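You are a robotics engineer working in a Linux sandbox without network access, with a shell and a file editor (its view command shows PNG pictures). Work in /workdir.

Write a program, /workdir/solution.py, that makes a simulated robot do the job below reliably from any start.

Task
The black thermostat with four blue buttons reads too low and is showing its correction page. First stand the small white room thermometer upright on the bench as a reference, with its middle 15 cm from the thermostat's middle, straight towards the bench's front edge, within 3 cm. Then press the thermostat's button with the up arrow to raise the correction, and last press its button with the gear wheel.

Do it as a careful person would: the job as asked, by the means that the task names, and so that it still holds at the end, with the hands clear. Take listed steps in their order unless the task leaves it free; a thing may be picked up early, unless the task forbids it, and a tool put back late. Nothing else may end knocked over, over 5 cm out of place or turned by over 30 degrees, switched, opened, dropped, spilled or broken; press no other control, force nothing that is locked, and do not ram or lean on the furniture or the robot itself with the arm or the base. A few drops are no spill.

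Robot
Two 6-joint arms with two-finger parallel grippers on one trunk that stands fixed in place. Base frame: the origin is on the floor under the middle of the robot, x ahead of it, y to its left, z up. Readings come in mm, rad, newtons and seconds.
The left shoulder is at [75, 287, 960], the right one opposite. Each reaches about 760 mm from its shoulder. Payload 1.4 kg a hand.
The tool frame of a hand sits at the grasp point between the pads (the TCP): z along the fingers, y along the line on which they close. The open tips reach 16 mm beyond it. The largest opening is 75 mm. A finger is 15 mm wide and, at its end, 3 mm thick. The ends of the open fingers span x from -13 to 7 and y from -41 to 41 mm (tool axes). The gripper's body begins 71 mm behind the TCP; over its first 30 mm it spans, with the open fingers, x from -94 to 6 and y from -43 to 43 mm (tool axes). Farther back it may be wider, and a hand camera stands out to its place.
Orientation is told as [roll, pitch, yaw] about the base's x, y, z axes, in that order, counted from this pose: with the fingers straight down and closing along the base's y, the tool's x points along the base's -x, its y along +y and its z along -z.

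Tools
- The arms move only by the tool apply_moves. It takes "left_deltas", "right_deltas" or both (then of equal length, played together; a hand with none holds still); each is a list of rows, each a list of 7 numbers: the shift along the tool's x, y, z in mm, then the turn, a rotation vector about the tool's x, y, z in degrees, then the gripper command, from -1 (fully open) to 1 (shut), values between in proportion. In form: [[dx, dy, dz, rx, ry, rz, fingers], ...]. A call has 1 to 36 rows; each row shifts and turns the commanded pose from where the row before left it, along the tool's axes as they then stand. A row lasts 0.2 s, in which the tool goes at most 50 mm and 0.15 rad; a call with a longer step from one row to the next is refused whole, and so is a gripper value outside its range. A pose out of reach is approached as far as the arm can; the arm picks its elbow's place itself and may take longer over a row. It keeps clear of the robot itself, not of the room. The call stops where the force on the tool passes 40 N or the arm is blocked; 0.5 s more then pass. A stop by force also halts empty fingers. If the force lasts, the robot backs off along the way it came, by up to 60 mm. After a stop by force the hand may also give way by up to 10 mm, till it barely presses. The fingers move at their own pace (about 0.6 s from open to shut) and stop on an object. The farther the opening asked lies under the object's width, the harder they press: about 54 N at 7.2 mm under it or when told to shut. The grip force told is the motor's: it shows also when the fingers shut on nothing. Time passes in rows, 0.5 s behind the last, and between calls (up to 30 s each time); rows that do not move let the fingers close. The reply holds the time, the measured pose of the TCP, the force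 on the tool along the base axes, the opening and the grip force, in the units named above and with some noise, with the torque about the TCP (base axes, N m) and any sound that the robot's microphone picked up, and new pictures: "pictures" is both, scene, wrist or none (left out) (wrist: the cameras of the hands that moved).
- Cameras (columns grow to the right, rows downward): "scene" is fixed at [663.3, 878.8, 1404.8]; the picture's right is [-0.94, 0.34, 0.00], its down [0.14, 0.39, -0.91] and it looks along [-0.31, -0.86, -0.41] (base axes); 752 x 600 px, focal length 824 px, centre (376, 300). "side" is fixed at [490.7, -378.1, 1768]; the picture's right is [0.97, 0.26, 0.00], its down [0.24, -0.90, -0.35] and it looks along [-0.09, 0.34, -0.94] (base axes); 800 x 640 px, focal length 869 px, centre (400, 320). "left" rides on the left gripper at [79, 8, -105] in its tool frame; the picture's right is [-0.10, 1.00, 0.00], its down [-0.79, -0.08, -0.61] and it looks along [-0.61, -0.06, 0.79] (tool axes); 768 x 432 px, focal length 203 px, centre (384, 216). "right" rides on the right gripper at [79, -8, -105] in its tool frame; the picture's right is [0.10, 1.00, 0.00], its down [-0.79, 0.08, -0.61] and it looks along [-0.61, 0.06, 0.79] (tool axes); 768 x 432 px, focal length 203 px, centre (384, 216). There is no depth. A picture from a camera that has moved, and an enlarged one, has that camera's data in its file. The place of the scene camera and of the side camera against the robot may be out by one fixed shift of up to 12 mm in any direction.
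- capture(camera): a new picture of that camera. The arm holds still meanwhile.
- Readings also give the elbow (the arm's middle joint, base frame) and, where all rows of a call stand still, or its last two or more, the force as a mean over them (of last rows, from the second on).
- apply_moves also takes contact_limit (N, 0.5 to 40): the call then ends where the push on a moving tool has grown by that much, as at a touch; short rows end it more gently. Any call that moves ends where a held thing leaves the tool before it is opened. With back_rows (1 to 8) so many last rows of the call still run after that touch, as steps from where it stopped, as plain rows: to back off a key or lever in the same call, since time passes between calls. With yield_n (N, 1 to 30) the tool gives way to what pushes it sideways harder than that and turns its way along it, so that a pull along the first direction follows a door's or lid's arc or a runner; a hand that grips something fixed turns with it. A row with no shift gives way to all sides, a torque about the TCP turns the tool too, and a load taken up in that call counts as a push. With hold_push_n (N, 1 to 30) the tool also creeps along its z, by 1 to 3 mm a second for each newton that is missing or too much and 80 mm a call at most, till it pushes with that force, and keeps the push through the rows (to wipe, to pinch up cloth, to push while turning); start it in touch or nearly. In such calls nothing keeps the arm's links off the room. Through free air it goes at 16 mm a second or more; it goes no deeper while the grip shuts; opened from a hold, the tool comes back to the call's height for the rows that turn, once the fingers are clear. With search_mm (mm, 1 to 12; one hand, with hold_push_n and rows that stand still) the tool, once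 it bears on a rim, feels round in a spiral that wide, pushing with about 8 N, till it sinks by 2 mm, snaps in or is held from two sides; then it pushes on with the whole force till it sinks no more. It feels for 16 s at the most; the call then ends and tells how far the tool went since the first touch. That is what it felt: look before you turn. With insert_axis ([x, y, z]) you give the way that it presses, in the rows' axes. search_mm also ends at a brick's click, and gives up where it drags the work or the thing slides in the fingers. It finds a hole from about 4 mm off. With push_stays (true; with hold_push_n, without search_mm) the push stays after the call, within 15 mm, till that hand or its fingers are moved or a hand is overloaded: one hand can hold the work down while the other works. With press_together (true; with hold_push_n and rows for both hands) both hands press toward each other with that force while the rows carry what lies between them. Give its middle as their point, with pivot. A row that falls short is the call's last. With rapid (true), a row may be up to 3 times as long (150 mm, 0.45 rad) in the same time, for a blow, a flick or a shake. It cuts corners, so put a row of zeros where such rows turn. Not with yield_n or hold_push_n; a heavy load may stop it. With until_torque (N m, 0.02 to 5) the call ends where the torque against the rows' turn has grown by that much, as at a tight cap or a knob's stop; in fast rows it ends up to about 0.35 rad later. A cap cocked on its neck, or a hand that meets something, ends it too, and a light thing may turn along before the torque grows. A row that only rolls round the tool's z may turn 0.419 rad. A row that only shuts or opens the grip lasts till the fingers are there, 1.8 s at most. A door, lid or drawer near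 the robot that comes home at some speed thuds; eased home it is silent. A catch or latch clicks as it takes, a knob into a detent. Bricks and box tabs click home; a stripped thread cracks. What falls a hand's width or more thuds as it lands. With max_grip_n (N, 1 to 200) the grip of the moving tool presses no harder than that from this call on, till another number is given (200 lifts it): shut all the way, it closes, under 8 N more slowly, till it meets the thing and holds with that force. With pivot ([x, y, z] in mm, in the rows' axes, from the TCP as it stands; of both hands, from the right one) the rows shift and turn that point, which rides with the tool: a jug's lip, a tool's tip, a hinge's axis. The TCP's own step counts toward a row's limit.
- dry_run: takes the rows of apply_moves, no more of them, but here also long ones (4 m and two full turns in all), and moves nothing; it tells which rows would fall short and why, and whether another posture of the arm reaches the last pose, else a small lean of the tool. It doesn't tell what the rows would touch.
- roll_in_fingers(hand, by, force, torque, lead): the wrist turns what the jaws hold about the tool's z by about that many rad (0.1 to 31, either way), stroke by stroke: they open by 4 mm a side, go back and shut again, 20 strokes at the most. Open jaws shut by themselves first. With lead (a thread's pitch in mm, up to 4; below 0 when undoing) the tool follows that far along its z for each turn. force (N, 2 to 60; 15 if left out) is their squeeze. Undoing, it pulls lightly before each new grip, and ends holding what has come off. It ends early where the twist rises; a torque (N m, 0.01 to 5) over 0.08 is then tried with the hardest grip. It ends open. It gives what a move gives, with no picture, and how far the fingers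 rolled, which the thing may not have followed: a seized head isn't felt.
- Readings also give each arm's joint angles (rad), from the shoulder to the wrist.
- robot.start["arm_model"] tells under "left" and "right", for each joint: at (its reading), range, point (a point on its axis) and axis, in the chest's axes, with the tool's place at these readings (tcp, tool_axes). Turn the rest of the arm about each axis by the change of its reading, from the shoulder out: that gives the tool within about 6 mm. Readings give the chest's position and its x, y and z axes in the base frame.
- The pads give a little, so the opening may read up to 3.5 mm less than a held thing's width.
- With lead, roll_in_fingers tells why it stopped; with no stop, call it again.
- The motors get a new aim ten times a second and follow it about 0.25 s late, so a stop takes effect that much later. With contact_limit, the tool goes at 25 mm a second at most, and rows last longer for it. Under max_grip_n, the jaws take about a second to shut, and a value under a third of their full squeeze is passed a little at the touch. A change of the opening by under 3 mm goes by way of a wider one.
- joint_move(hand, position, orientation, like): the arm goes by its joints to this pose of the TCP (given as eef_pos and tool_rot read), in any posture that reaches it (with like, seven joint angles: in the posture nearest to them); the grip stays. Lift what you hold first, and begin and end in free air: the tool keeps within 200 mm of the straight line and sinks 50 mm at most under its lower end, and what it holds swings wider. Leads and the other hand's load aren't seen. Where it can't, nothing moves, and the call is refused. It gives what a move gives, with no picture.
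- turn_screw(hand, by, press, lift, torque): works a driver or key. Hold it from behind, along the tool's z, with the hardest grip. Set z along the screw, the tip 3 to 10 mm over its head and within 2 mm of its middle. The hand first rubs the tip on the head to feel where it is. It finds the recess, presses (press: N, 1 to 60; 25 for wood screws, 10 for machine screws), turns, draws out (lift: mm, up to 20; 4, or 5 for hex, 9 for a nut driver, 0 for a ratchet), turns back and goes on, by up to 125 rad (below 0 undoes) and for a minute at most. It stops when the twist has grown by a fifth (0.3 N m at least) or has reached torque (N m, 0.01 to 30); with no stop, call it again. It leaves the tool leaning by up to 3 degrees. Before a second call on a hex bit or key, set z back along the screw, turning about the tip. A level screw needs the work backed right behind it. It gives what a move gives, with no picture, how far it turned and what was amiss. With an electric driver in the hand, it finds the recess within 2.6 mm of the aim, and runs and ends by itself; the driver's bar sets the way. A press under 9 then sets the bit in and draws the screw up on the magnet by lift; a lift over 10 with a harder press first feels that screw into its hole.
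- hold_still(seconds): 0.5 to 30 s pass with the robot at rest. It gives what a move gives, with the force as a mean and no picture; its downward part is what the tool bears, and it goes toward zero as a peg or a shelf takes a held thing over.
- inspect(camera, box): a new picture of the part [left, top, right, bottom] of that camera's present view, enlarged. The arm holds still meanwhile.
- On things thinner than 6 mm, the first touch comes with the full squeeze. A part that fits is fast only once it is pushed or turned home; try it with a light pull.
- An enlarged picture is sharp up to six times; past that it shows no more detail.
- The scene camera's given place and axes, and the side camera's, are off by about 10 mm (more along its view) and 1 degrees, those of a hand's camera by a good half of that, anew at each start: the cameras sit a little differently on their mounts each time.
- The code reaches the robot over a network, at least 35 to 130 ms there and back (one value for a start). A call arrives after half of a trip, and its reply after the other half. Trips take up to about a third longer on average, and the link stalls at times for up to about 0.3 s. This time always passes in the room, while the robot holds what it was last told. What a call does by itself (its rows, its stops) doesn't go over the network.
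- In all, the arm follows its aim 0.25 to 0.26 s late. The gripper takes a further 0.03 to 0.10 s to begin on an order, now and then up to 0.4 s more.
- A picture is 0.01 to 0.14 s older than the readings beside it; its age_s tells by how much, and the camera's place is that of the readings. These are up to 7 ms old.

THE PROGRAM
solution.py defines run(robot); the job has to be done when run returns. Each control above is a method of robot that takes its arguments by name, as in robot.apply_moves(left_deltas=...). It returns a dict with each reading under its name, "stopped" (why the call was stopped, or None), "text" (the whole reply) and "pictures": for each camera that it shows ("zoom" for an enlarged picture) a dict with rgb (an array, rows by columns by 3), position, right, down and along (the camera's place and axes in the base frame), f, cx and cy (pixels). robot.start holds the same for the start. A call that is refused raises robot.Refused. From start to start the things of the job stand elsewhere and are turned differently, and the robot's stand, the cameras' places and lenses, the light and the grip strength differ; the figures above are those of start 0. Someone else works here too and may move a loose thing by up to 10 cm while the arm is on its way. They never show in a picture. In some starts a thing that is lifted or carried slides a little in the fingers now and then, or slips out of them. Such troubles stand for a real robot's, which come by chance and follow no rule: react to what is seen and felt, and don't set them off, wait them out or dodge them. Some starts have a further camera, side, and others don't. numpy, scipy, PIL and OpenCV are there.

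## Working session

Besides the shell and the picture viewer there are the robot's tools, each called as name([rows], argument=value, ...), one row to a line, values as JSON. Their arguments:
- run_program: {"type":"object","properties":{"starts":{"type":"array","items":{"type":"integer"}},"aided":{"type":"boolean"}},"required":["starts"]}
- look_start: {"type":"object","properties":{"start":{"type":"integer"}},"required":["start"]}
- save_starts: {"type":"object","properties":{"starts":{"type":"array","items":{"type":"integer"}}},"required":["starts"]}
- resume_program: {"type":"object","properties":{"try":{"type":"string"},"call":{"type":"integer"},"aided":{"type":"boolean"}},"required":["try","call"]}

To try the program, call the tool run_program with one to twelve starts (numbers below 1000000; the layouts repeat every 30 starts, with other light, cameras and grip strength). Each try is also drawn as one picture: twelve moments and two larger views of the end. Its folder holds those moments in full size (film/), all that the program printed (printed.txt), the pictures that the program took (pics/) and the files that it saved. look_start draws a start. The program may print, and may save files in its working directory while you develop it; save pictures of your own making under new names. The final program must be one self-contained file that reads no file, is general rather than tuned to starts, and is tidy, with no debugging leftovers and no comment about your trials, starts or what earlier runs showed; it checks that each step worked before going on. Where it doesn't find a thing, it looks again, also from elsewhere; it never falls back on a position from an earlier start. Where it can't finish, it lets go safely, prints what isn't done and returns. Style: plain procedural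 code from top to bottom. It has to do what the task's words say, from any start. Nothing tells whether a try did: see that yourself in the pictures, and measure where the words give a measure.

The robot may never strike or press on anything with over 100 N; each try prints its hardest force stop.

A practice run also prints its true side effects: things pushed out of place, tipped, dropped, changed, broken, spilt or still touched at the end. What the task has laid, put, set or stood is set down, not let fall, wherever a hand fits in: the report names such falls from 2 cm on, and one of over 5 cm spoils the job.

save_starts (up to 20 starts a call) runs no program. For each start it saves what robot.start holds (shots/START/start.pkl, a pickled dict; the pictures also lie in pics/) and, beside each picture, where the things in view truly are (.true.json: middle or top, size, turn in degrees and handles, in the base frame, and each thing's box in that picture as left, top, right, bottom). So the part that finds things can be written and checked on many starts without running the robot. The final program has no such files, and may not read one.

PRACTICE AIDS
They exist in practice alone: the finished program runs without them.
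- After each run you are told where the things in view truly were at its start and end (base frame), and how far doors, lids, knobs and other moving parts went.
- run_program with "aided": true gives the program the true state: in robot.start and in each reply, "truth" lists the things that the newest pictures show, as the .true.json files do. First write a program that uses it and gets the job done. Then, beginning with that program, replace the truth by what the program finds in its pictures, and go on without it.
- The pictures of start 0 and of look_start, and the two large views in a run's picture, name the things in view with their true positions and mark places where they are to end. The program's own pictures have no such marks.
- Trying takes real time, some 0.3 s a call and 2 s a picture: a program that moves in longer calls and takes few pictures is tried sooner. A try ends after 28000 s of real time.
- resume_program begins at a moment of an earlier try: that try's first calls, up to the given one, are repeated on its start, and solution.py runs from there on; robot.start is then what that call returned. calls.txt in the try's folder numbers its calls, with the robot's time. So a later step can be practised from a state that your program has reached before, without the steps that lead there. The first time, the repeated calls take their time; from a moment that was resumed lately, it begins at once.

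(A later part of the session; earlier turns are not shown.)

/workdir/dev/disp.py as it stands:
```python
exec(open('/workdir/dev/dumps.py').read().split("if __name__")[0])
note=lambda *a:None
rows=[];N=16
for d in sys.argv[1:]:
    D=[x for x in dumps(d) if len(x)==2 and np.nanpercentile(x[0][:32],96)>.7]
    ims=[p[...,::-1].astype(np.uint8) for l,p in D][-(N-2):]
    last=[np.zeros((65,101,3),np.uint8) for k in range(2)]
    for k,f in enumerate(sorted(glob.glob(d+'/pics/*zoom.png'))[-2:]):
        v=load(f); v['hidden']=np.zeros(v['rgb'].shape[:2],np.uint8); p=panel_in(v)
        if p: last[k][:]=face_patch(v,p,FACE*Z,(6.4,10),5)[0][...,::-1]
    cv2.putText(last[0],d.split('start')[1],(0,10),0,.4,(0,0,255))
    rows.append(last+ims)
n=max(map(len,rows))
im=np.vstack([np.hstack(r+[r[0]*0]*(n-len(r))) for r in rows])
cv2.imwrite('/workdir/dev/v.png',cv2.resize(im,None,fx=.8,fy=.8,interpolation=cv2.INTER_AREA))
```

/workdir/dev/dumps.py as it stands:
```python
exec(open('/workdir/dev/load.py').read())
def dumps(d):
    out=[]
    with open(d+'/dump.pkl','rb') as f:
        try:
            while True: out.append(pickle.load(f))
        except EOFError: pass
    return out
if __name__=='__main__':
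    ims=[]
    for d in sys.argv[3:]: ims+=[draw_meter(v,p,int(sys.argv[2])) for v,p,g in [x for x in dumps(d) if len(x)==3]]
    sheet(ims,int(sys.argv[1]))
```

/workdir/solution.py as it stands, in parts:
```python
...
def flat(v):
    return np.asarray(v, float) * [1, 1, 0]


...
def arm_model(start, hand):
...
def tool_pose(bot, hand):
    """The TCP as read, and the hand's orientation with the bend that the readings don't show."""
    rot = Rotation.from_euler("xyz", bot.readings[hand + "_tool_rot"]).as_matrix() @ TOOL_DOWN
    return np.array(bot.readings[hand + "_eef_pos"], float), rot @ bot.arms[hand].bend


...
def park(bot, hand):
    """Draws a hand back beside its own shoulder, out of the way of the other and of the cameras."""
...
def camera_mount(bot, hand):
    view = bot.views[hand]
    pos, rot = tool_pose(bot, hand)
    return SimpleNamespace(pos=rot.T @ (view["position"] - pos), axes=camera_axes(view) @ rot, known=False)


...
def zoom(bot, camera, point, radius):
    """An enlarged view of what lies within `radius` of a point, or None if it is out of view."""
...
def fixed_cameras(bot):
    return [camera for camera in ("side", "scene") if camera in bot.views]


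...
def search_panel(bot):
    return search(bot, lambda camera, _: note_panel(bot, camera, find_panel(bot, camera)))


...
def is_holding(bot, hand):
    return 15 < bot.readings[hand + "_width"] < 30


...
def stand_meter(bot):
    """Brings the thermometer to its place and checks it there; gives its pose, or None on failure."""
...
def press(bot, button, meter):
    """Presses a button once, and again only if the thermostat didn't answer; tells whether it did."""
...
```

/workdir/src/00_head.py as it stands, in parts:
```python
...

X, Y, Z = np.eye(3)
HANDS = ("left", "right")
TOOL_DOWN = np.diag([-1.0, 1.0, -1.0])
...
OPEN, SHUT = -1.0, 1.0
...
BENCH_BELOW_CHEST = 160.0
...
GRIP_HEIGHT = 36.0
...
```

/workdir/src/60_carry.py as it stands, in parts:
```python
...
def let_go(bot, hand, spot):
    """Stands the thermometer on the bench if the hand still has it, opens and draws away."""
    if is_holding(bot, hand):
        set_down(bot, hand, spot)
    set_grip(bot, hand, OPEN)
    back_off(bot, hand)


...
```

```bash
cd /workdir; cat src/55_survey.py src/60_carry.py
```

```text
# ---------------------------------------------------------------- looking round

def heading(pose):
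    return np.arctan2(pose.rot[1, 0], pose.rot[0, 0])


def goal_of(panel):
    """The point of the bench where the thermometer is to stand."""
    return flat(panel.pos + panel.rot @ THERMOSTAT_MIDDLE) + TO_GOAL + Z * (panel.pos[2] - PANEL_HEIGHT)


def fixed_cameras(bot):
    return [camera for camera in ("side", "scene") if camera in bot.views]


def first_found(finds):
    return next((found for found in finds if found is not None), None)


def take_up(bot, hand):
    """Makes one hand the working one, with its fingers open; tells whether its camera is calibrated."""
    for other in HANDS:
        if other != hand:
            park(bot, other)
    bot.hand = hand
    if bot.grip[hand] != OPEN:
        set_grip(bot, hand, OPEN)
    return bot.panel is not None and calibrate(bot, hand, goal_of(bot.panel))


def bring_into_view(bot, hand, points, distance):
    """Holds the hand so that its camera looks steeply at the points, past the open fingers."""
    centre, mount = points.mean(0), bot.mounts[hand]
    bearing, lean, roll, aside = grid(range(-45, 46, 15), range(0, 51, 10), range(-60, 61, 30), (5, 15, 25))
    rots = leaning(bearing + bearing_of(bot, hand, centre), lean, roll)
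    sights = np.einsum("nij,nj->ni", rots, np.stack([-np.sin(aside), 0 * aside, np.cos(aside)], 1))
    eyes = centre - distance * sights
    pos = eyes - rots @ mount.pos
    ways = (points - eyes[:, None]) @ rots
    passing = mount.pos + ways * (TIP[0] - mount.pos[0]) / np.minimum(ways[..., :1], -1e-3)
    free = (passing[..., 2] > 35) | ((np.abs(passing[..., 1]) < 28) & (passing[..., 2] > -45))
    free &= ways[..., 0] < 0.1 * ways[..., 2]
    low = placed(hand_points(75.0), pos, rots)[..., 2].min(1) < bot.bench + SAFE_HEIGHT
    room = inverse(bot.arms[hand], pos, rots)[1]
    score = 2 * free.mean(1) - sights[:, 2] + np.minimum(room, 0.3) - 0.1 * np.abs(roll) - 0.1 * np.abs(bearing)
    score[low | (room < 0.1)] = -np.inf
    best = score.argmax()
    note("  view", hand, free.mean(1)[best], sights[best], room[best].round(2), pos[best])  # DEBUG
    return np.isfinite(score[best]) and swing(bot, hand, pos[best], rots[best])


def sweep(bot, find):
    """Carries each hand's camera over its part of the bench until `find(hand, point)` gives something."""
    for hand in HANDS:
        take_up(bot, hand)
        side = np.sign(bot.arms[hand].points[0, 1])
        for x, y in ((480, 80), (480, 280), (640, 250), (620, 40)):
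            point = np.array([x, side * y, bot.bench])
            if bring_into_view(bot, hand, point + corners((-50, 50), (-90, 90), (30,)), 330):
                found = find(hand, point)
                if found is not None:
                    return found
    return None


def search(bot, find):
    """Looks with the fixed cameras, again with the arms out of the way, then with the hands' cameras."""
    def from_afar():
        return first_found(find(camera, np.array([550.0, 0.0, bot.bench])) for camera in fixed_cameras(bot))

    found = from_afar()
    if found is None:
        for hand in HANDS:
            park(bot, hand)
        found = from_afar()
    return found or sweep(bot, find)


def onto_bench(bot, camera, pose, height):
    """Slides a pose along a fixed camera's line of sight, which is its least sure direction, to the bench."""
    if pose is not None and camera not in HANDS and abs(pose.pos[2] - height - bot.bench) < 70:
        eye = np.array(bot.views[camera]["position"], float)
        pose.pos = eye + (pose.pos - eye) * (bot.bench + height - eye[2]) / (pose.pos[2] - eye[2])
    return pose


def note_panel(bot, camera, panel):
    """Keeps the newest pose of the thermostat.

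    A fixed camera tells best how it is turned; a hand's view that disagrees shows that hand's bend.
    """
    if panel is None:
        return None
    if camera not in HANDS:
        bot.panel_rot = panel.rot
    elif bot.panel_rot is not None:
        panel = learn_bend(bot, camera, panel, bot.panel_rot @ panel.rot.T)
    bot.panel = onto_bench(bot, camera, panel, PANEL_HEIGHT)
    bot.bench = bot.panel.pos[2] - PANEL_HEIGHT
    note("PANEL", camera, panel.pos, ang(panel), "goal", goal_of(panel))  # DEBUG
    return bot.panel


def search_panel(bot):
    return search(bot, lambda camera, _: note_panel(bot, camera, find_panel(bot, camera)))


def search_meter(bot):
    def find(camera, point):
        return onto_bench(bot, camera, find_meter(bot, camera, point, 200 if camera in HANDS else 450), 0)

    return search(bot, find)


def survey(bot, hand):
    """Views the thermostat and the place before it with a hand's camera; tells whether it was seen."""
    for distance in (270, 340):
        points = np.vstack([placed(corners((-15, 15), (-33, 33), (0,)), bot.panel.pos, bot.panel.rot),
                            goal_of(bot.panel) + corners((-25, 25), (-25, 25), (0, 60))])
        if bring_into_view(bot, hand, points, distance):
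            first_found(note_panel(bot, camera, find_panel(bot, camera)) for camera in fixed_cameras(bot))
            if note_panel(bot, hand, find_panel(bot, hand)):
                return True
    return False


def free_spot(view, goal):
    """The goal, shifted a little where a lead lies so near that the thermometer would rest on it."""
    steps = np.arange(-60, 61, 1.5)
    ground = goal + corners(steps, steps, (0,)).reshape(len(steps), len(steps), 3)
    pixels = project(view, ground + 3 * Z)
    lines = cv2.morphologyEx(sample(log_grey(view, 0.5), pixels), cv2.MORPH_BLACKHAT, np.ones((9, 9)))
    lead = ground[is_seen(view, pixels) & (lines > 0.4)]
    if len(lead) < 20:
        return goal
    shifts = corners(range(-10, 11, 2), range(-10, 11, 2), (0,))
    clearance = np.linalg.norm(goal + shifts[:, None] - lead, axis=2).min(1)
    size = np.linalg.norm(shifts, axis=1)
    return goal + shifts[np.where(size <= 10, np.minimum(clearance, 42) - 0.4 * size, -np.inf).argmax()]
# ---------------------------------------------------------------- carrying

def route_for(start, goal, panel):
    """Points along a low way for the gripped thermometer that keeps clear of the thermostat."""
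    beside = panel.pos[1] + 170 * np.sign(start[1] - panel.pos[1])
    start_gap = gap_to(start[None], panel, THERMOSTAT_BOXES)
    for bends in ([], [(goal[0], start[1])], [(start[0], beside), (goal[0], beside)]):
        knots = np.array([start[:2], *bends, goal[:2]])
        lengths = np.r_[0, np.cumsum(np.linalg.norm(np.diff(knots, axis=0), axis=1) + 1e-6)]
        marks = np.linspace(0, lengths[-1], max(7, int(lengths[-1] / 45) + 2))
        route = np.stack([*(np.interp(marks, lengths, k) for k in knots.T), np.linspace(start[2], goal[2], len(marks))], 1)
        if gap_to(route, panel, THERMOSTAT_BOXES) > min(60, start_gap - 3):
            break
    return route


def way_in(rot):
    """The direction in which the open fingers come to the thermometer and leave it."""
    return unit(Z - rot[..., 2])


def carry_plan(bot, meter, goal, favoured):
    """The hand, its hold across the thermometer's thickness and the turn on the way, or None.

    Where the arm can't reach a square hold, it comes in twisted and the pads square the thing up.
    """
    route = route_for(meter.pos + GRIP_HEIGHT * Z, goal + GRIP_HEIGHT * Z, bot.panel)
    flip, twist, tilt, spin = grid((0, 180), (0, -18, 18, -32, 32), range(-40, 51, 10), range(-160, 161, 20))
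    holds = turn(np.outer(flip + twist, Z)) @ turn(np.outer(tilt, -Y)) @ TOOL_DOWN
    last = len(route) - 1
    stations = [(0, 0, 0, 75), (0, 0, 70, 75), (last, 0, 0, 75), (last, 0, 50, 75)]
    stations += [(k, CARRY_HEIGHT, 0, 22) for k in range(1, last)]
    plans = []
    for hand in HANDS:
        room, gap = np.full(len(holds), 0.35), np.full(len(holds), 30.0)
        for k, lift, back, width in stations:
            left = np.flatnonzero((room > 0.08) & (gap > 6))
            if not len(left):
                break
            same = np.stack([flip + twist + spin * k / last, tilt], 1)[left].round(6)
            _, first, spread = np.unique(same, axis=0, return_index=True, return_inverse=True)
            rots = turn(np.outer(heading(meter) + spin[left[first]] * k / last, Z)) @ holds[left[first]]
            pos = route[k] + lift * Z + back * way_in(rots)
            points = placed(hand_points(width), pos, rots)
            above = points[:, 8:, 2].min(1) - (route[k, 2] - GRIP_HEIGHT) - 12
            gap[left] = np.minimum(gap[left], np.minimum(above, gap_to(points, bot.panel, THERMOSTAT_BOXES))[spread.ravel()])
            room[left] = np.minimum(room[left], inverse(bot.arms[hand], pos, rots)[1][spread.ravel()])
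        score = 4 * room + gap / 40 - np.abs(tilt) - 1.5 * np.abs(twist) - 0.15 * np.abs(spin) + 0.5 * (hand == favoured)
        score[(room <= 0.08) | (gap <= 6)] = -np.inf
        best = score.argmax()
        note("  carry", hand, score[best].round(2), np.degrees([twist[best], tilt[best], spin[best]]), room[best].round(2), gap[best].round())  # DEBUG
        if np.isfinite(score[best]):
            plans.append(SimpleNamespace(score=score[best], hand=hand, hold=holds[best], spin=spin[best], goal=goal))
    return max(plans, key=lambda plan: plan.score, default=None)


def next_leg(bot, meter, goal, favoured):
    """A plan to the goal or, where no hand reaches both ends, to a place on the way."""
    stops = [goal] + [np.array([goal[0], y, goal[2]]) for y in (0, (goal[1] + meter.pos[1]) / 2, meter.pos[1])]
    return first_found(carry_plan(bot, meter, stop, favoured) for stop in stops
                       if stop is goal or np.linalg.norm(stop - meter.pos) > 60)


def reach_round(bot, plan, meter):
    """Brings the open fingers round the thermometer, looking on the way; gives its pose or None."""
    hand, rot = plan.hand, meter.rot @ plan.hold
    if not swing(bot, hand, meter.pos + GRIP_HEIGHT * Z + 70 * way_in(rot), rot):
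        return None
    for back in (40, 0, 0, 0, None):
        seen = follow_meter(bot, hand, meter)
        if seen is None:
            return None
        twist = (heading(seen) - heading(meter) + np.pi / 2) % np.pi - np.pi / 2
        if abs(twist) > 0.25 or np.linalg.norm(seen.pos - meter.pos) > 30:
            return None
        meter = SimpleNamespace(pos=seen.pos, rot=turn(Z * (heading(meter) + twist)))
        grip, rot = meter.pos + GRIP_HEIGHT * Z, meter.rot @ plan.hold
        pos, now_rot = tool_pose(bot, hand)
        off = (grip - pos) @ meter.rot
        note("  round", back, off, np.degrees(turn_between(now_rot, rot)))  # DEBUG
        if (np.abs(off) < [7, 2.5, 6]).all() and np.linalg.norm(turn_between(now_rot, rot)) < 0.08:
            return meter
        if back is None:
            return meter if (np.abs(off) < [12, 6, 10]).all() else None
        in_line = grip + way_in(rot) * max((pos - grip) @ way_in(rot), back)
        if not move(bot, hand, grip + back * way_in(rot), rot, via=[(in_line, rot)], step=10.0, within=3.0):
            return None


def is_holding(bot, hand):
    return 15 < bot.readings[hand + "_width"] < 30


def set_down(bot, hand, spot):
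    """Lowers the held thermometer in small steps until the bench stops it."""
    stalls = 0
    for _ in range(30):
        pos, rot = tool_pose(bot, hand)
        shift = np.clip(0.4 * flat(spot - pos), -1.5, 1.5) * (pos[2] > spot[2] + 10) - 3 * Z
        ran = go(bot, hand, [(pos + shift, rot)], 10.0)
        stalls = stalls + 1 if pos[2] - tool_pose(bot, hand)[0][2] < 1.0 else 0
        note("   down", (tool_pose(bot, hand)[0] - spot), stalls, force(bot, hand))  # DEBUG
        if not ran or not is_holding(bot, hand) or pos[2] < spot[2] - 18:
            return
        if stalls >= (3 if pos[2] < spot[2] + 12 else 6):
            return


def back_off(bot, hand):
    """Draws the open fingers away from the thermometer and lifts them over it."""
    pos, rot = tool_pose(bot, hand)
    if pos[2] < bot.bench + GRIP_HEIGHT + 50:
        go(bot, hand, [(pos + 50 * way_in(rot), rot)], 10.0)
    rise(bot, hand, 30)


def let_go(bot, hand, spot):
    """Stands the thermometer on the bench if the hand still has it, opens and draws away."""
    if is_holding(bot, hand):
        set_down(bot, hand, spot)
    set_grip(bot, hand, OPEN)
    back_off(bot, hand)


def carry(bot, plan, meter):
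    """Grips the thermometer that the fingers are round, takes it to the plan's goal and lets go."""
    hand = plan.hand
    set_grip(bot, hand, SHUT, max_grip_n=GRIP_FORCE)
    play(bot, hand, [STILL] * 4)
    note("  gripped", bot.readings[hand + "_width"], bot.readings[hand + "_grasp_force"], tool_pose(bot, hand)[0])  # DEBUG
    pos, rot = tool_pose(bot, hand)
    spot = flat(plan.goal + turn(Z * plan.spin) @ (pos - meter.pos)) + pos * Z
    route = route_for(pos, spot, bot.panel)
    for point, share in zip(route, np.linspace(0, 1, len(route))):
        pose = point + CARRY_HEIGHT * Z, turn(Z * plan.spin * share) @ rot
        ran = is_holding(bot, hand) and (move(bot, hand, *pose, step=10.0) if share in (0, 1) else go(bot, hand, [pose], 14.0))
        note("  way", tool_pose(bot, hand)[0] - point, bot.readings[hand + "_width"], ran)  # DEBUG
        if not ran:
            spot = flat(tool_pose(bot, hand)[0]) + pos * Z
            break
    let_go(bot, hand, spot)


def view_meter(bot, hand, meter):
    """Sees the thermometer with a hand's camera from above where it was; gives its pose or None."""
    for distance in (240, 330):
        if bring_into_view(bot, hand, meter.pos + corners((-40, 40), (-40, 40), (0, 60)), distance):
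            found = find_meter(bot, hand, flat(meter.pos) + bot.bench * Z, 180)
            if found is not None:
                return learn_bend(bot, hand, found, levelling(found.rot[:, 2]))
    return None


def miss_of(bot, meter):
    return np.linalg.norm(flat(meter.pos - goal_of(bot.panel)))


def stand_meter(bot, meter):
    """Sees that the thermometer stands in its place, and carries it there until it does.

    `meter` is its last checked pose, if any. Gives its pose, or None on failure.
    """
    hand = bot.hand if meter else None
    allowed = 22.0 if meter else 16.0
    for _ in range(12):
        meter = meter or search_meter(bot)
        if meter is None:
            return None
        if hand is None:
            plan = next_leg(bot, meter, goal_of(bot.panel), bot.hand)
            hand = plan.hand if plan else HANDS[int(meter.pos[1] < 0)]
        take_up(bot, hand)
        if not survey(bot, hand):
            hand = HANDS[1 - HANDS.index(hand)]
            if search_panel(bot) is None:
                return None
            continue
        near = find_meter(bot, hand, goal_of(bot.panel), 60)
        if near is not None: note("MISS", near.pos - goal_of(bot.panel), ang(near)[:2])  # DEBUG
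        if near is not None and miss_of(bot, near) < allowed:
            return near
        spot = goal_of(bot.panel) if near else free_spot(look(bot, hand), goal_of(bot.panel))
        note("SPOT", spot - goal_of(bot.panel))  # DEBUG
        meter = near or view_meter(bot, hand, meter)
        plan = meter and next_leg(bot, meter, spot, hand)
        if plan is None or plan.hand != hand:
            hand = plan and plan.hand
            continue
        gripped = reach_round(bot, plan, meter)
        if gripped is None:
            back_off(bot, hand)
            continue
        if near is not None:
            plan.goal = plan.goal + gripped.pos - near.pos
            allowed = min(allowed + 3, 22.0)
        carry(bot, plan, gripped)
        bot.carries += 1
        meter = SimpleNamespace(pos=flat(plan.goal) + bot.bench * Z, rot=turn(Z * plan.spin) @ gripped.rot)
    return None
```

```bash
cd /workdir; cat src/70_press.py src/90_run.py; cat dev/build.sh dev/rep.sh
```

```text
# ---------------------------------------------------------------- pressing

def touch_point(down):
    """The point of the shut fingers that touches first, for a direction in the tool frame."""
    return TIP + TIP_BULGE * down + Y * TIP_INSET * np.tanh(8 * down[..., 1:2])


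def press_plan(bot, button, meter, hands):
    """The hand and orientation that put a corner of the fingertips on a button, in good view."""
    panel = bot.panel
    target = panel.pos + panel.rot @ BUTTONS[button]
    up = panel.rot[:, 2]
    face = placed(corners((-8, 0, 8), np.linspace(-28, 28, 9), (FACE,)), panel.pos, panel.rot)
    plans = []
    for hand in hands:
        bearing, lean, roll = grid(range(-40, 41, 10), range(15, 66, 4), range(-110, 111, 10))
        rots = leaning(bearing + bearing_of(bot, hand, target), lean, roll)
        rots = rots[np.abs(-up @ rots[..., 0].T - 0.37) < 0.13]
        down = -up @ rots
        pos = target - np.einsum("nij,nj->ni", rots, touch_point(down))
        mount = bot.mounts[hand].pos
        steepness = -down @ unit(mount - TIP)
        sights = (face - pos[:, None]) @ rots - mount
        crossing = mount + sights * (TIP[0] - mount[0]) / sights[..., :1]
        covered = (np.abs(crossing[..., 1]) < 4 + 0.3 * (TIP[2] - crossing[..., 2])) & (crossing[..., 2] < TIP[2])
        points = placed(hand_points(0.0)[8:], pos, rots)
        gap = np.minimum(gap_to(points, panel, THERMOSTAT_BOXES), gap_to(points, meter, METER_BOXES) - 18)
        room = np.minimum(inverse(bot.arms[hand], pos, rots)[1], inverse(bot.arms[hand], pos + 45 * up, rots)[1])
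        score = (steepness - 0.2 * np.abs(down[:, 1]) - 0.8 * covered.mean(1) + 1.5 * np.minimum(room, 0.3)
                 + 0.12 * (hand == bot.hand))
        score[(room < 0.1) | (gap < 7) | (steepness < 0.22)] = -np.inf
        best = score.argmax()
        note("  plan", hand, score[best].round(2), down[best].round(2), steepness[best].round(2), room[best].round(2), gap[best].round())  # DEBUG
        if np.isfinite(score[best]):
            plans.append((score[best], hand, rots[best]))
    return max(plans, key=lambda plan: plan[0])[1:] if plans else (None, None)


def over_button(bot, button, rot, height):
    """Where the TCP has to be for the fingertips to stand that high over a button."""
    up = bot.panel.rot[:, 2]
    return bot.panel.pos + bot.panel.rot @ BUTTONS[button] + height * up - rot @ touch_point(-up @ rot)


def follow_panel(bot, hand):
    """Sees the thermostat anew close to where it was; gives the view, or None if it isn't there."""
    view = zoom(bot, hand, bot.panel.pos, 48)
    panel = panel_in(view, bot.panel)
    if panel is None:
        return None
    bot.panel = panel
    return view


def stroke(bot, hand, give):
    """The row that sends the fingertips 1 mm lower, each joint turning by its lever times its `give`."""
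    _, _, points, axes = forward(bot.arms[hand], np.array(bot.readings[hand + "_joint angles"])[None, JOINTS])
    pos, rot = tool_pose(bot, hand)
    levers = np.cross(axes[0], pos + rot @ TIP - points[0])[:, 2]
    angles = -levers * give / (levers ** 2 @ give)
    return np.r_[angles @ np.cross(axes[0], pos - points[0]) @ rot, np.degrees(angles @ axes[0]) @ rot]


def aim(bot, hand, button):
    """How far beside a button the shoulder would set the fingertips down, and how high they are."""
    pos, rot = tool_pose(bot, hand)
    off = (pos - over_button(bot, button, rot, 0)) @ bot.panel.rot
    way = rot @ stroke(bot, hand, SHOULDER_ALONE)[:3] @ bot.panel.rot
    return flat(off - way * np.clip(off[2], 0, HOVER) / way[2]), off[2]


def line_up(bot, hand, button, rot):
    """Steers the fingertips down a funnel until they all but touch a button; tells whether they do.

    Play in the shoulder lets the hand dip when it is drawn in, so the room for a sideways step
    shrinks with the height.
    """
    clicks, pushed = bot.clicks, 0.0
    for _ in range(45):
        if bot.clicks > clicks or follow_panel(bot, hand) is None:
            return False
        off, height = aim(bot, hand, button)
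        miss = np.linalg.norm(off)
        note("   off", off[:2], height.round(1))  # DEBUG
        if height < HOVER + 3 and miss < (1.8 if pushed else 1.1):
            if height < 1.9 or (height < 3 and pushed > 5):
                return True
            step = np.clip(0.5 * height, 1.2, 2.6)
            pushed = 1e-3 + (pushed + step) * (height < 3)
            if not play(bot, hand, [stroke(bot, hand, SHOULDER_ALONE) * step / 2] * 2):
                return False
            continue
        pushed = 0.0
        pos, now_rot = tool_pose(bot, hand)
        wanted = HOVER + np.clip(2.5 * (miss - 1.0), 0, 24)
        climb = np.clip(wanted - height, -max(3.0, 0.55 * (height - HOVER)), 8.0)
        aside = -off * min(0.85, max(height + climb - 3, 0) / (2.3 * miss + 1e-6) if height < 20 else 1)
        next_rot = rot if height > 20 else now_rot
        goal = pos + bot.panel.rot @ (aside + climb * Z) + (now_rot - next_rot) @ TIP
        if inverse(bot.arms[hand], goal, next_rot)[1][0] < 0.04 or not go(bot, hand, [(goal, next_rot)], 8.0):
            return False
    return False


def tap(bot, hand):
    """One firm push and straight back, too brief to count as holding the button.

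    Each soft joint is wound up by just what a downward force needs, so the fingertips don't skid.
    """
    push, lift = TAP_DEPTH * stroke(bot, hand, JOINT_GIVE), -stroke(bot, hand, SHOULDER_ALONE)
    if not play(bot, hand, [push, STILL, 20 * lift - push, 15 * lift, STILL], rapid=True):
        rise(bot, hand, 20)


def read_display(bot, hand):
    """The display's lit strokes as a map from 0 to 1, taken while its blinking line is on, or None."""
    for _ in range(7):
        view = follow_panel(bot, hand)
        if view is None:
            return None
        patch, seen = face_patch(view, bot.panel, FACE * Z, (6.4, 10), 5)
        strokes = cv2.morphologyEx(cv2.GaussianBlur(patch[..., 0], (0, 0), 0.8), cv2.MORPH_TOPHAT, np.ones((11, 11)))
        lit = np.where(seen, strokes / max(np.percentile(strokes[33:], 95), 20), np.nan)
        dump(lit, patch)  # DEBUG
        note("  seen", seen.mean().round(2))  # DEBUG
        if seen.mean() < 0.9:
            return None
        if np.nanpercentile(lit[:32], 96) > 0.7:
            bot.displays.append(lit)
            return lit
        time.sleep(0.2)
    return None


def differs(before, after, button):
    """Whether the line that a button changes (the value, or the page's name) shows other strokes."""
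    line = slice(0, 32) if button == "up" else slice(33, None)
    count = 0
    for old, new in ((before, after), (after, before)):
        near = cv2.dilate(np.nan_to_num(old, nan=1.0), np.ones((3, 3)))
        count += ((np.nan_to_num(new) > 0.7) & (near < 0.3))[line].sum()
    note("  changed", count)  # DEBUG
    return count > 16


def has_answered(bot, hand, button):
    """Whether the display is unlike every earlier reading or, where it can't be read, a click came.

    One reading is not enough to compare with, since the same text shows in more than one weight.
    """
    shown = read_display(bot, hand)
    dump(button[0], shown, bot.clicks)  # DEBUG
    if shown is None or not bot.before:
        return bot.clicks > 0
    return all(differs(old, shown, button) for old in bot.before)


def take_position(bot, button, meter):
    """Brings shut fingertips high over a button; gives the hand and its orientation, or None."""
    hand, rot = press_plan(bot, button, meter, HANDS)
    if hand is not None and (hand != bot.hand or not bot.mounts[hand].known):
        if not (take_up(bot, hand) and survey(bot, hand)):
            return None
        hand, rot = press_plan(bot, button, meter, [hand])
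    if hand is None:
        return None
    set_grip(bot, hand, SHUT)
    if not swing(bot, hand, over_button(bot, button, rot, 45), rot):
        return None
    if not note_panel(bot, hand, bot.panel if follow_panel(bot, hand) else None) or miss_of(bot, meter) > 45:
        return None
    return hand, rot


def press(bot, button, meter):
    """One try at a button, with no tap if the thermostat has answered by then; tells whether it has."""
    position = take_position(bot, button, meter)
    if position is None:
        return False
    hand, rot = position
    if bot.before is None:
        read_display(bot, hand)
        bot.before, bot.clicks = list(bot.displays), 0
    elif has_answered(bot, hand, button):
        return True
    if line_up(bot, hand, button, rot) and not has_answered(bot, hand, button):
        note("TAP")  # DEBUG
        tap(bot, hand)
    else:
        rise(bot, hand, 25)
    answered = has_answered(bot, hand, button)
    note("PRESS", button, bot.clicks, answered)  # DEBUG
    rise(bot, hand, 25)
    return answered
# ---------------------------------------------------------------- the job

def do_job(bot, undone):
    """Does the steps in their order, and strikes each from `undone` once it is seen to have worked.

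    The thermometer's place is checked before every press and at the end.
    """
    if search_panel(bot) is None:
        return
    meter = None
    for _ in range(12):
        carries = bot.carries
        undone.insert(0, "stand")
        meter = stand_meter(bot, meter)
        if meter is None:
            return
        undone.remove("stand")
        if not undone:
            return
        if bot.carries > carries and "up" not in undone:
            undone.insert(0, "up")
            bot.before, bot.displays = None, bot.displays[-1:]
        if press(bot, undone[0], meter):
            undone.pop(0)
            bot.before = None


def run(robot):
    start = robot.start
    bot = SimpleNamespace(robot=robot, readings=dict(start), views=dict(start["pictures"]),
                          arms={hand: arm_model(start, hand) for hand in HANDS},
                          grip={hand: OPEN for hand in HANDS}, hand=None, carries=0,
                          bench=start["chest position"][2] - BENCH_BELOW_CHEST, panel=None, panel_rot=None,
                          displays=[], before=None, clicks=0)
    bot.mounts = {hand: camera_mount(bot, hand) for hand in HANDS}
    undone = ["up", "gear"]
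    do_job(bot, undone)
    for hand in HANDS:
        park(bot, hand)
    print("Done." if not undone else f"Not done: {undone}.")
    for cam in fixed_cameras(bot): zoom(bot, cam, bot.panel.pos, 50)  # DEBUG
#!/bin/bash
# build.sh [extra files]
cd /workdir; : > solution.py
for f in src/*.py "$@"; do cat $f >> solution.py; echo -e "\n" >> solution.py; done
python3 -c "import ast;ast.parse(open('solution.py').read())"
#!/bin/bash
for d in "$@"; do echo "$(basename $d): $(grep -E '^MISS|^PRESS|gripped|!!' $d/log.txt | grep -v 'heard: click' | sed 's/  */ /g; s/^ //' | cut -c1-110 | sed 's/\(gripped [0-9.]*\).*/\1/' | tr '\n' ';') views=$(grep -c '^  view' $d/log.txt) off=$(grep -c '^   off' $d/log.txt) seen=$(grep '^  seen' $d/log.txt | sort | head -1 | cut -c8-)"; done
python3 /workdir/dev/disp.py "$@"
```

```bash
cd /workdir; cat > src/90_run.py <<'EOF'
# ---------------------------------------------------------------- the job

def do_job(bot, undone):
    """Does the steps in their order, and strikes each from `undone` once it is seen to have worked.

    The thermometer's place is checked before every press and at the end.
    """
    if search_panel(bot) is None:
        return
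    meter = None
    for _ in range(12):
        carries = bot.carries
        undone.add("stand")
        meter = stand_meter(bot, meter)
        if meter is None:
            return
        undone.remove("stand")
        if not undone:
            return
        if bot.carries > carries and "up" not in undone:
            undone.add("up")
            bot.before = None
        button = "up" if "up" in undone else "gear"
        if press(bot, button, meter):
            undone.remove(button)
            bot.before = None


def clear_hands(bot):
    """Sets down whatever a hand still holds and draws both hands back."""
    for hand in HANDS:
        if is_holding(bot, hand):
            let_go(bot, hand, flat(tool_pose(bot, hand)[0]) + (bot.bench + GRIP_HEIGHT) * Z)
        park(bot, hand)


def run(robot):
    start = robot.start
    bot = SimpleNamespace(robot=robot, readings=dict(start), views=dict(start["pictures"]),
                          arms={hand: arm_model(start, hand) for hand in HANDS},
                          grip={hand: OPEN for hand in HANDS}, hand=None, carries=0,
                          bench=start["chest position"][2] - BENCH_BELOW_CHEST, panel=None, panel_rot=None,
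                          displays=[], before=None, clicks=0)
    bot.mounts = {hand: camera_mount(bot, hand) for hand in HANDS}
    undone = set(STEPS)
    try:
        do_job(bot, undone)
    except robot.Refused as refusal:
        print("The robot refused a call:", refusal)
    clear_hands(bot)
    for step, words in STEPS.items():
        print("Not done:" if step in undone else "Done:", words)
    for cam in fixed_cameras(bot): zoom(bot, cam, bot.panel.pos, 50)  # DEBUG
EOF
python3 - <<'EOF'
p='/workdir/src/00_head.py'
s=open(p).read()
s=s.replace('''X, Y, Z = np.eye(3)
''','''STEPS = {"stand": "standing the thermometer 15 cm before the thermostat",
         "up": "pressing the up button", "gear": "pressing the gear button"}

X, Y, Z = np.eye(3)
''')
open(p,'w').write(s)
EOF
bash dev/build.sh; python3 -m pyflakes solution.py 2>&1 | head; cat dev/disp.py
```

```text
python3.13: No module named pyflakes
exec(open('/workdir/dev/dumps.py').read().split("if __name__")[0])
note=lambda *a:None
rows=[];N=16
for d in sys.argv[1:]:
    D=[x for x in dumps(d) if len(x)==2 and np.nanpercentile(x[0][:32],96)>.7]
    ims=[p[...,::-1].astype(np.uint8) for l,p in D][-(N-2):]
    last=[np.zeros((65,101,3),np.uint8) for k in range(2)]
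    for k,f in enumerate(sorted(glob.glob(d+'/pics/*zoom.png'))[-2:]):
        v=load(f); v['hidden']=np.zeros(v['rgb'].shape[:2],np.uint8); p=panel_in(v)
        if p: last[k][:]=face_patch(v,p,FACE*Z,(6.4,10),5)[0][...,::-1]
    cv2.putText(last[0],d.split('start')[1],(0,10),0,.4,(0,0,255))
    rows.append(last+ims)
n=max(map(len,rows))
im=np.vstack([np.hstack(r+[r[0]*0]*(n-len(r))) for r in rows])
cv2.imwrite('/workdir/dev/v.png',cv2.resize(im,None,fx=.8,fy=.8,interpolation=cv2.INTER_AREA))
```

run_program(starts=[8,10,11,12,14,17])

```text
start 8: the program ran to its end; ended at 192 s after 156 calls; force stops 0; side effects: none; picture: runs/022_start8/film.png
truly, at the start (base frame, mm): room thermometer middle [445.0, -178.0, 829.0], turned -39.0 degrees; work bench top [700.0, 100.0, 800.0], turned -90.0 degrees; thermostat middle [544.0, 142.0, 832.0], turned -93.0 degrees; heater lock ring middle [536.0, 90.0, 834.0], turned to 0.0 degrees (shut 0.0, open 360.0); heater plug middle [535.0, 80.0, 833.0], turned 125.0 degrees; unit button middle [441.0, -183.0, 858.0], slid to -0.0 (shut 0.0, open 2.0); sensor housing middle [586.0, 141.0, 831.0], slid to 0.0 (shut 0.0, open 0.0); sensor cap middle [600.0, 140.0, 830.0], turned -93.0 degrees; heater lead middle [600.0, 197.0, 805.0]
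truly, at the end (base frame, mm): room thermometer middle [398.0, 157.0, 829.0], turned 21.0 degrees; work bench top [700.0, 100.0, 800.0], turned -90.0 degrees; up arrow button middle [555.0, 165.0, 859.0], slid to -0.0 (shut 0.0, open 1.0); settings button middle [552.0, 114.0, 857.0], slid to -0.0 (shut 0.0, open 1.0); unit button middle [401.0, 151.0, 858.0], slid to -0.0 (shut 0.0, open 2.0); down arrow button middle [540.0, 166.0, 860.0], slid to -0.0 (shut 0.0, open 1.0); pencil middle [680.0, -512.0, 804.0], turned -4.0 degrees
truly, parts that move: heater lock ring turns from 0 (shut) to 360 (open) degrees: 0 at the start, 0 to 0 on the way, 0 at the end; unit button slides from 0 (shut) to 2 (open) mm: -0 at the start, -0 to -0 on the way, -0 at the end; sensor housing slides from 0 (shut) to 0 (open) mm: 0 at the start, 0 to 0 on the way, 0 at the end; up arrow button slides from 0 (shut) to 1 (open) mm: -0 at the start, -0 to -0 on the way, -0 at the end; settings button slides from 0 (shut) to 1 (open) mm: -0 at the start, -0 to -0 on the way, -0 at the end; down arrow button slides from 0 (shut) to 1 (open) mm: -0 at the start, -0 to -0 on the way, -0 at the end; power button slides from 0 (shut) to 1 (open) mm: -0 at the start, -0 to -0 on the way, -0 at the end; output socket slides from 0 (shut) to 0 (open) mm: 0 at the start, 0 to 0 on the way, 0 at the end
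Done: standing the thermometer 15 cm before the thermostat
Done: pressing the up button
Done: pressing the gear button

start 10: the program ran to its end; ended at 174 s after 166 calls; force stops 0; side effects: none; picture: runs/022_start10/film.png
truly, at the start (base frame, mm): room thermometer middle [507.0, -185.0, 829.0], turned -112.0 degrees; work bench top [650.0, 100.0, 800.0], turned -90.0 degrees; up arrow button middle [616.0, 165.0, 855.0], slid to -0.0 (shut 0.0, open 1.0); settings button middle [616.0, 113.0, 855.0], slid to -0.0 (shut 0.0, open 1.0); down arrow button middle [601.0, 165.0, 855.0], slid to -0.0 (shut 0.0, open 1.0); power button middle [601.0, 113.0, 855.0], slid to -0.0 (shut 0.0, open 1.0); heater lead middle [579.0, 183.0, 807.0]; heater lock ring middle [602.0, 88.0, 832.0], turned to 0.0 degrees (shut 0.0, open 360.0); thermostat middle [608.0, 140.0, 828.0], turned -90.0 degrees; heater plug middle [602.0, 78.0, 832.0], turned 100.0 degrees; unit button middle [501.0, -183.0, 858.0], slid to -0.0 (shut 0.0, open 2.0); sensor housing middle [650.0, 141.0, 829.0], slid to 0.0 (shut 0.0, open 0.0); pencil middle [630.0, -512.0, 804.0], turned -4.0 degrees; sensor cap middle [663.0, 141.0, 829.0], turned -90.0 degrees; supply lead middle [659.0, 64.0, 807.0]; fan plug middle [566.0, -186.0, 807.0], turned 11.0 degrees
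truly, at the end (base frame, mm): room thermometer middle [472.0, 142.0, 829.0], turned -113.0 degrees; up arrow button middle [617.0, 164.0, 855.0], slid to -0.0 (shut 0.0, open 1.0); unit button middle [467.0, 144.0, 858.0], slid to -0.0 (shut 0.0, open 2.0); pencil middle [630.0, -512.0, 804.0], turned -4.0 degrees; fan plug middle [566.0, -186.0, 807.0], turned 11.0 degrees; warming plate middle [665.0, 460.0, 808.0], turned -90.0 degrees; fan lock ring middle [565.0, -175.0, 808.0], turned to 360.0 degrees (shut 0.0, open 360.0)
truly, parts that move: up arrow button slides from 0 (shut) to 1 (open) mm: -0 at the start, -0 to 0.1 on the way, -0 at the end; settings button slides from 0 (shut) to 1 (open) mm: -0 at the start, -0 to -0 on the way, -0 at the end; down arrow button slides from 0 (shut) to 1 (open) mm: -0 at the start, -0 to -0 on the way, -0 at the end; power button slides from 0 (shut) to 1 (open) mm: -0 at the start, -0 to -0 on the way, -0 at the end; heater lock ring turns from 0 (shut) to 360 (open) degrees: 0 at the start, 0 to 0 on the way, 0 at the end; unit button slides from 0 (shut) to 2 (open) mm: -0 at the start, -0 to -0 on the way, -0 at the end; sensor housing slides from 0 (shut) to 0 (open) mm: 0 at the start, 0 to 0 on the way, 0 at the end; output socket slides from 0 (shut) to 0 (open) mm: 0 at the start, 0 to 0 on the way, 0 at the end
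Done: standing the thermometer 15 cm before the thermostat
Done: pressing the up button
Done: pressing the gear button

start 11: the program ran to its end; ended at 168 s after 164 calls; force stops 0; side effects: none; picture: runs/022_start11/film.png
truly, at the start (base frame, mm): room thermometer middle [555.0, 5.0, 829.0], turned -26.0 degrees; work bench top [700.0, 150.0, 800.0], turned -90.0 degrees; up arrow button middle [697.0, 287.0, 858.0], slid to -0.0 (shut 0.0, open 1.0); fan plug middle [616.0, -136.0, 807.0], turned 11.0 degrees; fan lock ring middle [615.0, -125.0, 808.0], turned to 360.0 degrees (shut 0.0, open 360.0); pencil middle [680.0, -462.0, 804.0], turned -4.0 degrees; unit button middle [552.0, 0.0, 858.0], slid to -0.0 (shut 0.0, open 2.0); fan lead middle [732.0, -332.0, 802.0]; heater lead middle [628.0, 259.0, 806.0]; notebook middle [700.0, -590.0, 806.0], turned -84.0 degrees; down arrow button middle [682.0, 289.0, 858.0], slid to -0.0 (shut 0.0, open 1.0); heater lock ring middle [676.0, 213.0, 833.0], turned to 0.0 degrees (shut 0.0, open 360.0); heater plug middle [675.0, 202.0, 832.0], turned 110.0 degrees; thermostat middle [686.0, 264.0, 830.0], turned -95.0 degrees
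truly, at the end (base frame, mm): room thermometer middle [533.0, 284.0, 829.0], turned -29.0 degrees; work bench top [700.0, 150.0, 800.0], turned -90.0 degrees; up arrow button middle [697.0, 287.0, 858.0], slid to -0.0 (shut 0.0, open 1.0); settings button middle [693.0, 236.0, 856.0], slid to -0.0 (shut 0.0, open 1.0); unit button middle [530.0, 279.0, 858.0], slid to -0.0 (shut 0.0, open 2.0); heater lead middle [628.0, 259.0, 806.0]; pencil middle [680.0, -462.0, 804.0], turned -4.0 degrees; down arrow button middle [682.0, 289.0, 858.0], slid to -0.0 (shut 0.0, open 1.0)
truly, parts that move: up arrow button slides from 0 (shut) to 1 (open) mm: -0 at the start, -0 to -0 on the way, -0 at the end; fan lock ring turns from 0 (shut) to 360 (open) degrees: 360 at the start, 360 to 360 on the way, 360 at the end; unit button slides from 0 (shut) to 2 (open) mm: -0 at the start, -0 to -0 on the way, -0 at the end; down arrow button slides from 0 (shut) to 1 (open) mm: -0 at the start, -0 to -0 on the way, -0 at the end; heater lock ring turns from 0 (shut) to 360 (open) degrees: 0 at the start, 0 to 0 on the way, 0 at the end; settings button slides from 0 (shut) to 1 (open) mm: -0 at the start, -0 to -0 on the way, -0 at the end; power button slides from 0 (shut) to 1 (open) mm: -0 at the start, -0 to -0 on the way, -0 at the end; output socket slides from 0 (shut) to 0 (open) mm: 0 at the start, 0 to 0 on the way, 0 at the end
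Done: standing the thermometer 15 cm before the thermostat
Done: pressing the up button
Done: pressing the gear button

start 12: the program ran to its end; ended at 173 s after 156 calls; force stops 0; side effects: none; picture: runs/022_start12/film.png
truly, at the start (base frame, mm): room thermometer middle [561.0, 6.0, 829.0], turned -8.0 degrees; work bench top [700.0, 150.0, 800.0], turned -90.0 degrees; up arrow button middle [654.0, 209.0, 857.0], slid to -0.0 (shut 0.0, open 1.0); settings button middle [649.0, 157.0, 856.0], slid to -0.0 (shut 0.0, open 1.0); fan plug middle [616.0, -136.0, 807.0], turned 11.0 degrees; fan lock ring middle [615.0, -125.0, 808.0], turned to 360.0 degrees (shut 0.0, open 360.0); pencil middle [680.0, -462.0, 804.0], turned -4.0 degrees; unit button middle [560.0, 0.0, 858.0], slid to -0.0 (shut 0.0, open 2.0); fan lead middle [732.0, -332.0, 802.0]; power button middle [635.0, 158.0, 857.0], slid to -0.0 (shut 0.0, open 1.0); down arrow button middle [639.0, 210.0, 858.0], slid to -0.0 (shut 0.0, open 1.0); heater lock ring middle [632.0, 134.0, 834.0], turned to 0.0 degrees (shut 0.0, open 360.0); heater plug middle [631.0, 123.0, 833.0], turned 144.0 degrees; thermostat middle [643.0, 185.0, 830.0], turned -95.0 degrees; heater lead middle [628.0, 232.0, 806.0]; notebook middle [700.0, -590.0, 806.0], turned -84.0 degrees
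truly, at the end (base frame, mm): room thermometer middle [494.0, 190.0, 829.0], turned -5.0 degrees; work bench top [700.0, 150.0, 800.0], turned -90.0 degrees; up arrow button middle [654.0, 208.0, 857.0], slid to -0.0 (shut 0.0, open 1.0); settings button middle [650.0, 157.0, 856.0], slid to -0.0 (shut 0.0, open 1.0); unit button middle [493.0, 184.0, 858.0], slid to -0.0 (shut 0.0, open 2.0); pencil middle [680.0, -462.0, 804.0], turned -4.0 degrees
truly, parts that move: up arrow button slides from 0 (shut) to 1 (open) mm: -0 at the start, -0 to -0 on the way, -0 at the end; settings button slides from 0 (shut) to 1 (open) mm: -0 at the start, -0 to -0 on the way, -0 at the end; fan lock ring turns from 0 (shut) to 360 (open) degrees: 360 at the start, 360 to 360 on the way, 360 at the end; unit button slides from 0 (shut) to 2 (open) mm: -0 at the start, -0 to -0 on the way, -0 at the end; power button slides from 0 (shut) to 1 (open) mm: -0 at the start, -0 to -0 on the way, -0 at the end; down arrow button slides from 0 (shut) to 1 (open) mm: -0 at the start, -0 to -0 on the way, -0 at the end; heater lock ring turns from 0 (shut) to 360 (open) degrees: 0 at the start, 0 to 0 on the way, 0 at the end; output socket slides from 0 (shut) to 0 (open) mm: 0 at the start, 0 to 0 on the way, 0 at the end
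Done: standing the thermometer 15 cm before the thermostat
Done: pressing the up button
Done: pressing the gear button

start 14: the program ran to its end; ended at 158 s after 141 calls; force stops 0; side effects: none; picture: runs/022_start14/film.png
truly, at the start (base frame, mm): room thermometer middle [555.0, 100.0, 829.0], turned 2.0 degrees; work bench top [700.0, 150.0, 800.0], turned -90.0 degrees; up arrow button middle [628.0, 256.0, 859.0], slid to -0.0 (shut 0.0, open 1.0); settings button middle [630.0, 205.0, 857.0], slid to -0.0 (shut 0.0, open 1.0); down arrow button middle [612.0, 255.0, 859.0], slid to -0.0 (shut 0.0, open 1.0); unit button middle [555.0, 94.0, 858.0], slid to -0.0 (shut 0.0, open 2.0); power button middle [615.0, 204.0, 858.0], slid to -0.0 (shut 0.0, open 1.0); thermostat middle [619.0, 232.0, 831.0], turned -88.0 degrees; heater lock ring middle [615.0, 180.0, 834.0], turned to 0.0 degrees (shut 0.0, open 360.0); heater plug middle [616.0, 169.0, 834.0], turned 148.0 degrees; heater lead middle [632.0, 239.0, 807.0]; sensor housing middle [661.0, 234.0, 830.0], slid to 0.0 (shut 0.0, open 0.0); sensor cap middle [674.0, 235.0, 829.0], turned -88.0 degrees; fan lock ring middle [615.0, -125.0, 808.0], turned to 360.0 degrees (shut 0.0, open 360.0); fan plug middle [616.0, -136.0, 807.0], turned 11.0 degrees
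truly, at the end (base frame, mm): room thermometer middle [472.0, 238.0, 829.0], turned 2.0 degrees; work bench top [700.0, 150.0, 800.0], turned -90.0 degrees; up arrow button middle [628.0, 256.0, 859.0], slid to -0.0 (shut 0.0, open 1.0); settings button middle [631.0, 205.0, 857.0], slid to -0.0 (shut 0.0, open 1.0); unit button middle [472.0, 232.0, 858.0], slid to -0.0 (shut 0.0, open 2.0); down arrow button middle [613.0, 255.0, 859.0], slid to -0.0 (shut 0.0, open 1.0); thermostat middle [620.0, 231.0, 831.0], turned -86.0 degrees; pencil middle [680.0, -462.0, 804.0], turned -4.0 degrees; power button middle [616.0, 203.0, 858.0], slid to -0.0 (shut 0.0, open 1.0)
truly, parts that move: up arrow button slides from 0 (shut) to 1 (open) mm: -0 at the start, -0 to 0.2 on the way, -0 at the end; settings button slides from 0 (shut) to 1 (open) mm: -0 at the start, -0 to -0 on the way, -0 at the end; down arrow button slides from 0 (shut) to 1 (open) mm: -0 at the start, -0 to -0 on the way, -0 at the end; unit button slides from 0 (shut) to 2 (open) mm: -0 at the start, -0 to -0 on the way, -0 at the end; power button slides from 0 (shut) to 1 (open) mm: -0 at the start, -0 to -0 on the way, -0 at the end; heater lock ring turns from 0 (shut) to 360 (open) degrees: 0 at the start, 0 to 0 on the way, 0 at the end; sensor housing slides from 0 (shut) to 0 (open) mm: 0 at the start, 0 to 0 on the way, 0 at the end; fan lock ring turns from 0 (shut) to 360 (open) degrees: 360 at the start, 360 to 360 on the way, 360 at the end
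Done: standing the thermometer 15 cm before the thermostat
Done: pressing the up button
Done: pressing the gear button

start 17: the program ran to its end; ended at 166 s after 161 calls; force stops 0; side effects: none; picture: runs/022_start17/film.png
truly, at the start (base frame, mm): room thermometer middle [529.0, 58.0, 829.0], turned 155.0 degrees; work bench top [700.0, 150.0, 800.0], turned -90.0 degrees; up arrow button middle [639.0, 205.0, 857.0], slid to -0.0 (shut 0.0, open 1.0); settings button middle [634.0, 154.0, 856.0], slid to -0.0 (shut 0.0, open 1.0); fan plug middle [616.0, -136.0, 807.0], turned 11.0 degrees; fan lock ring middle [615.0, -125.0, 808.0], turned to 360.0 degrees (shut 0.0, open 360.0); pencil middle [680.0, -462.0, 804.0], turned -4.0 degrees; fan lead middle [732.0, -332.0, 802.0]; unit button middle [532.0, 63.0, 858.0], slid to -0.0 (shut 0.0, open 2.0); down arrow button middle [624.0, 207.0, 858.0], slid to -0.0 (shut 0.0, open 1.0); power button middle [619.0, 155.0, 857.0], slid to -0.0 (shut 0.0, open 1.0); heater lead middle [622.0, 234.0, 806.0]; thermostat middle [627.0, 182.0, 830.0], turned -95.0 degrees; heater lock ring middle [616.0, 131.0, 834.0], turned to 0.0 degrees (shut 0.0, open 360.0); heater plug middle [615.0, 120.0, 834.0], turned 148.0 degrees; notebook middle [700.0, -590.0, 806.0], turned -84.0 degrees
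truly, at the end (base frame, mm): room thermometer middle [481.0, 174.0, 829.0], turned 153.0 degrees; work bench top [700.0, 150.0, 800.0], turned -90.0 degrees; up arrow button middle [639.0, 204.0, 857.0], slid to -0.0 (shut 0.0, open 1.0); settings button middle [634.0, 153.0, 856.0], slid to -0.0 (shut 0.0, open 1.0); unit button middle [484.0, 180.0, 858.0], slid to -0.0 (shut 0.0, open 2.0); pencil middle [680.0, -462.0, 804.0], turned -4.0 degrees; down arrow button middle [624.0, 206.0, 858.0], slid to -0.0 (shut 0.0, open 1.0)
truly, parts that move: up arrow button slides from 0 (shut) to 1 (open) mm: -0 at the start, -0 to -0 on the way, -0 at the end; settings button slides from 0 (shut) to 1 (open) mm: -0 at the start, -0 to 0.1 on the way, -0 at the end; fan lock ring turns from 0 (shut) to 360 (open) degrees: 360 at the start, 360 to 360 on the way, 360 at the end; unit button slides from 0 (shut) to 2 (open) mm: -0 at the start, -0 to -0 on the way, -0 at the end; down arrow button slides from 0 (shut) to 1 (open) mm: -0 at the start, -0 to -0 on the way, -0 at the end; power button slides from 0 (shut) to 1 (open) mm: -0 at the start, -0 to -0 on the way, -0 at the end; heater lock ring turns from 0 (shut) to 360 (open) degrees: 0 at the start, 0 to 0 on the way, 0 at the end; output socket slides from 0 (shut) to 0 (open) mm: 0 at the start, 0 to 0 on the way, -0 at the end
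Done: standing the thermometer 15 cm before the thermostat
Done: pressing the up button
Done: pressing the gear button
```

```bash
cd /workdir; bash dev/rep.sh runs/022_*; ls runs/022_start8; grep -E 'SPOT|MISS' runs/022_start1[01]/log.txt runs/022_start8/log.txt
```

```text
022_start10: gripped 21.7;MISS [17.53 16.98 -7.47] [-1.58 -3.73];MISS [ 7.92 2.26 -2.81] [ 0.42 -0.03];PRESS up 0 True;MISS [ 8.14 2.26 -3.02] [-0.05 -0.09];PRESS gear 1 True;MISS [ 6.96 2.61 -3.5 ] [ 0.22 -0.11]; views=6 off=20 seen=1.0
022_start11: gripped 21.6;MISS [-7.03 11.57 -5.42] [0.89 0.73];PRESS up 1 True;MISS [-7.22 13.46 -2.59] [-0.48 0.62];PRESS gear 1 True;MISS [-7.31 12.36 -4.91] [0.31 0.62]; views=5 off=24 seen=1.0
022_start12: gripped 21.6;MISS [-1.14 -1.32 -0.44] [0.57 0.49];PRESS up 1 True;MISS [-0.78 -1.44 -1.2 ] [0.46 0.53];PRESS gear 1 True;MISS [-0.99 -1.55 -3.12] [0.74 1.21]; views=5 off=24 seen=1.0
022_start14: gripped 21.6;MISS [ 7.78 -2.69 -10.36] [-1.35 -1.42];PRESS up 0 True;MISS [ 5.74 -1.4 -8.51] [-0.16 -0.47];PRESS gear 1 True;MISS [ 4.86 -1.26 -8.7 ] [-0.31 -0.61]; views=5 off=16 seen=1.0
022_start17: gripped 21.6;MISS [ 5.43 0.73 -2.18] [-1.11 -1.03];PRESS up 2 True;MISS [ 5.18 -0.21 -0.07] [-0.28 -1.46];PRESS gear 1 True;MISS [ 5.38 0.77 -3.38] [-0.5 -0.75]; views=5 off=30 seen=1.0
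022_start8: gripped 21.7;MISS [ 4.92 16.66 -5.95] [ 4.97 -1.37];MISS [ 5.53 10.33 -5.19] [ 0.57 -0.41];PRESS up 1 True;MISS [ 5.25 10.57 -4.92] [ 0.82 -0.24];PRESS gear 1 True;MISS [ 5.36 10.51 -5.18] [ 0.75 -0.37]; views=6 off=19 seen=1.0
calls.txt
dump.pkl
film
film.png
log.txt
pics
printed.txt
solution.py
runs/022_start10/log.txt:SPOT [0. 0. 0.]
runs/022_start10/log.txt:MISS [17.53 16.98 -7.47] [-1.58 -3.73]
runs/022_start10/log.txt:SPOT [0. 0. 0.]
runs/022_start10/log.txt:MISS [ 7.92  2.26 -2.81] [ 0.42 -0.03]
runs/022_start10/log.txt:MISS [ 8.14  2.26 -3.02] [-0.05 -0.09]
runs/022_start10/log.txt:MISS [ 6.96  2.61 -3.5 ] [ 0.22 -0.11]
runs/022_start11/log.txt:SPOT [-6.  4.  0.]
runs/022_start11/log.txt:MISS [-7.03 11.57 -5.42] [0.89 0.73]
runs/022_start11/log.txt:MISS [-7.22 13.46 -2.59] [-0.48  0.62]
runs/022_start11/log.txt:MISS [-7.31 12.36 -4.91] [0.31 0.62]
runs/022_start8/log.txt:SPOT [0. 0. 0.]
runs/022_start8/log.txt:MISS [ 4.92 16.66 -5.95] [ 4.97 -1.37]
runs/022_start8/log.txt:SPOT [0. 0. 0.]
runs/022_start8/log.txt:MISS [ 5.53 10.33 -5.19] [ 0.57 -0.41]
runs/022_start8/log.txt:MISS [ 5.25 10.57 -4.92] [ 0.82 -0.24]
runs/022_start8/log.txt:MISS [ 5.36 10.51 -5.18] [ 0.75 -0.37]
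```

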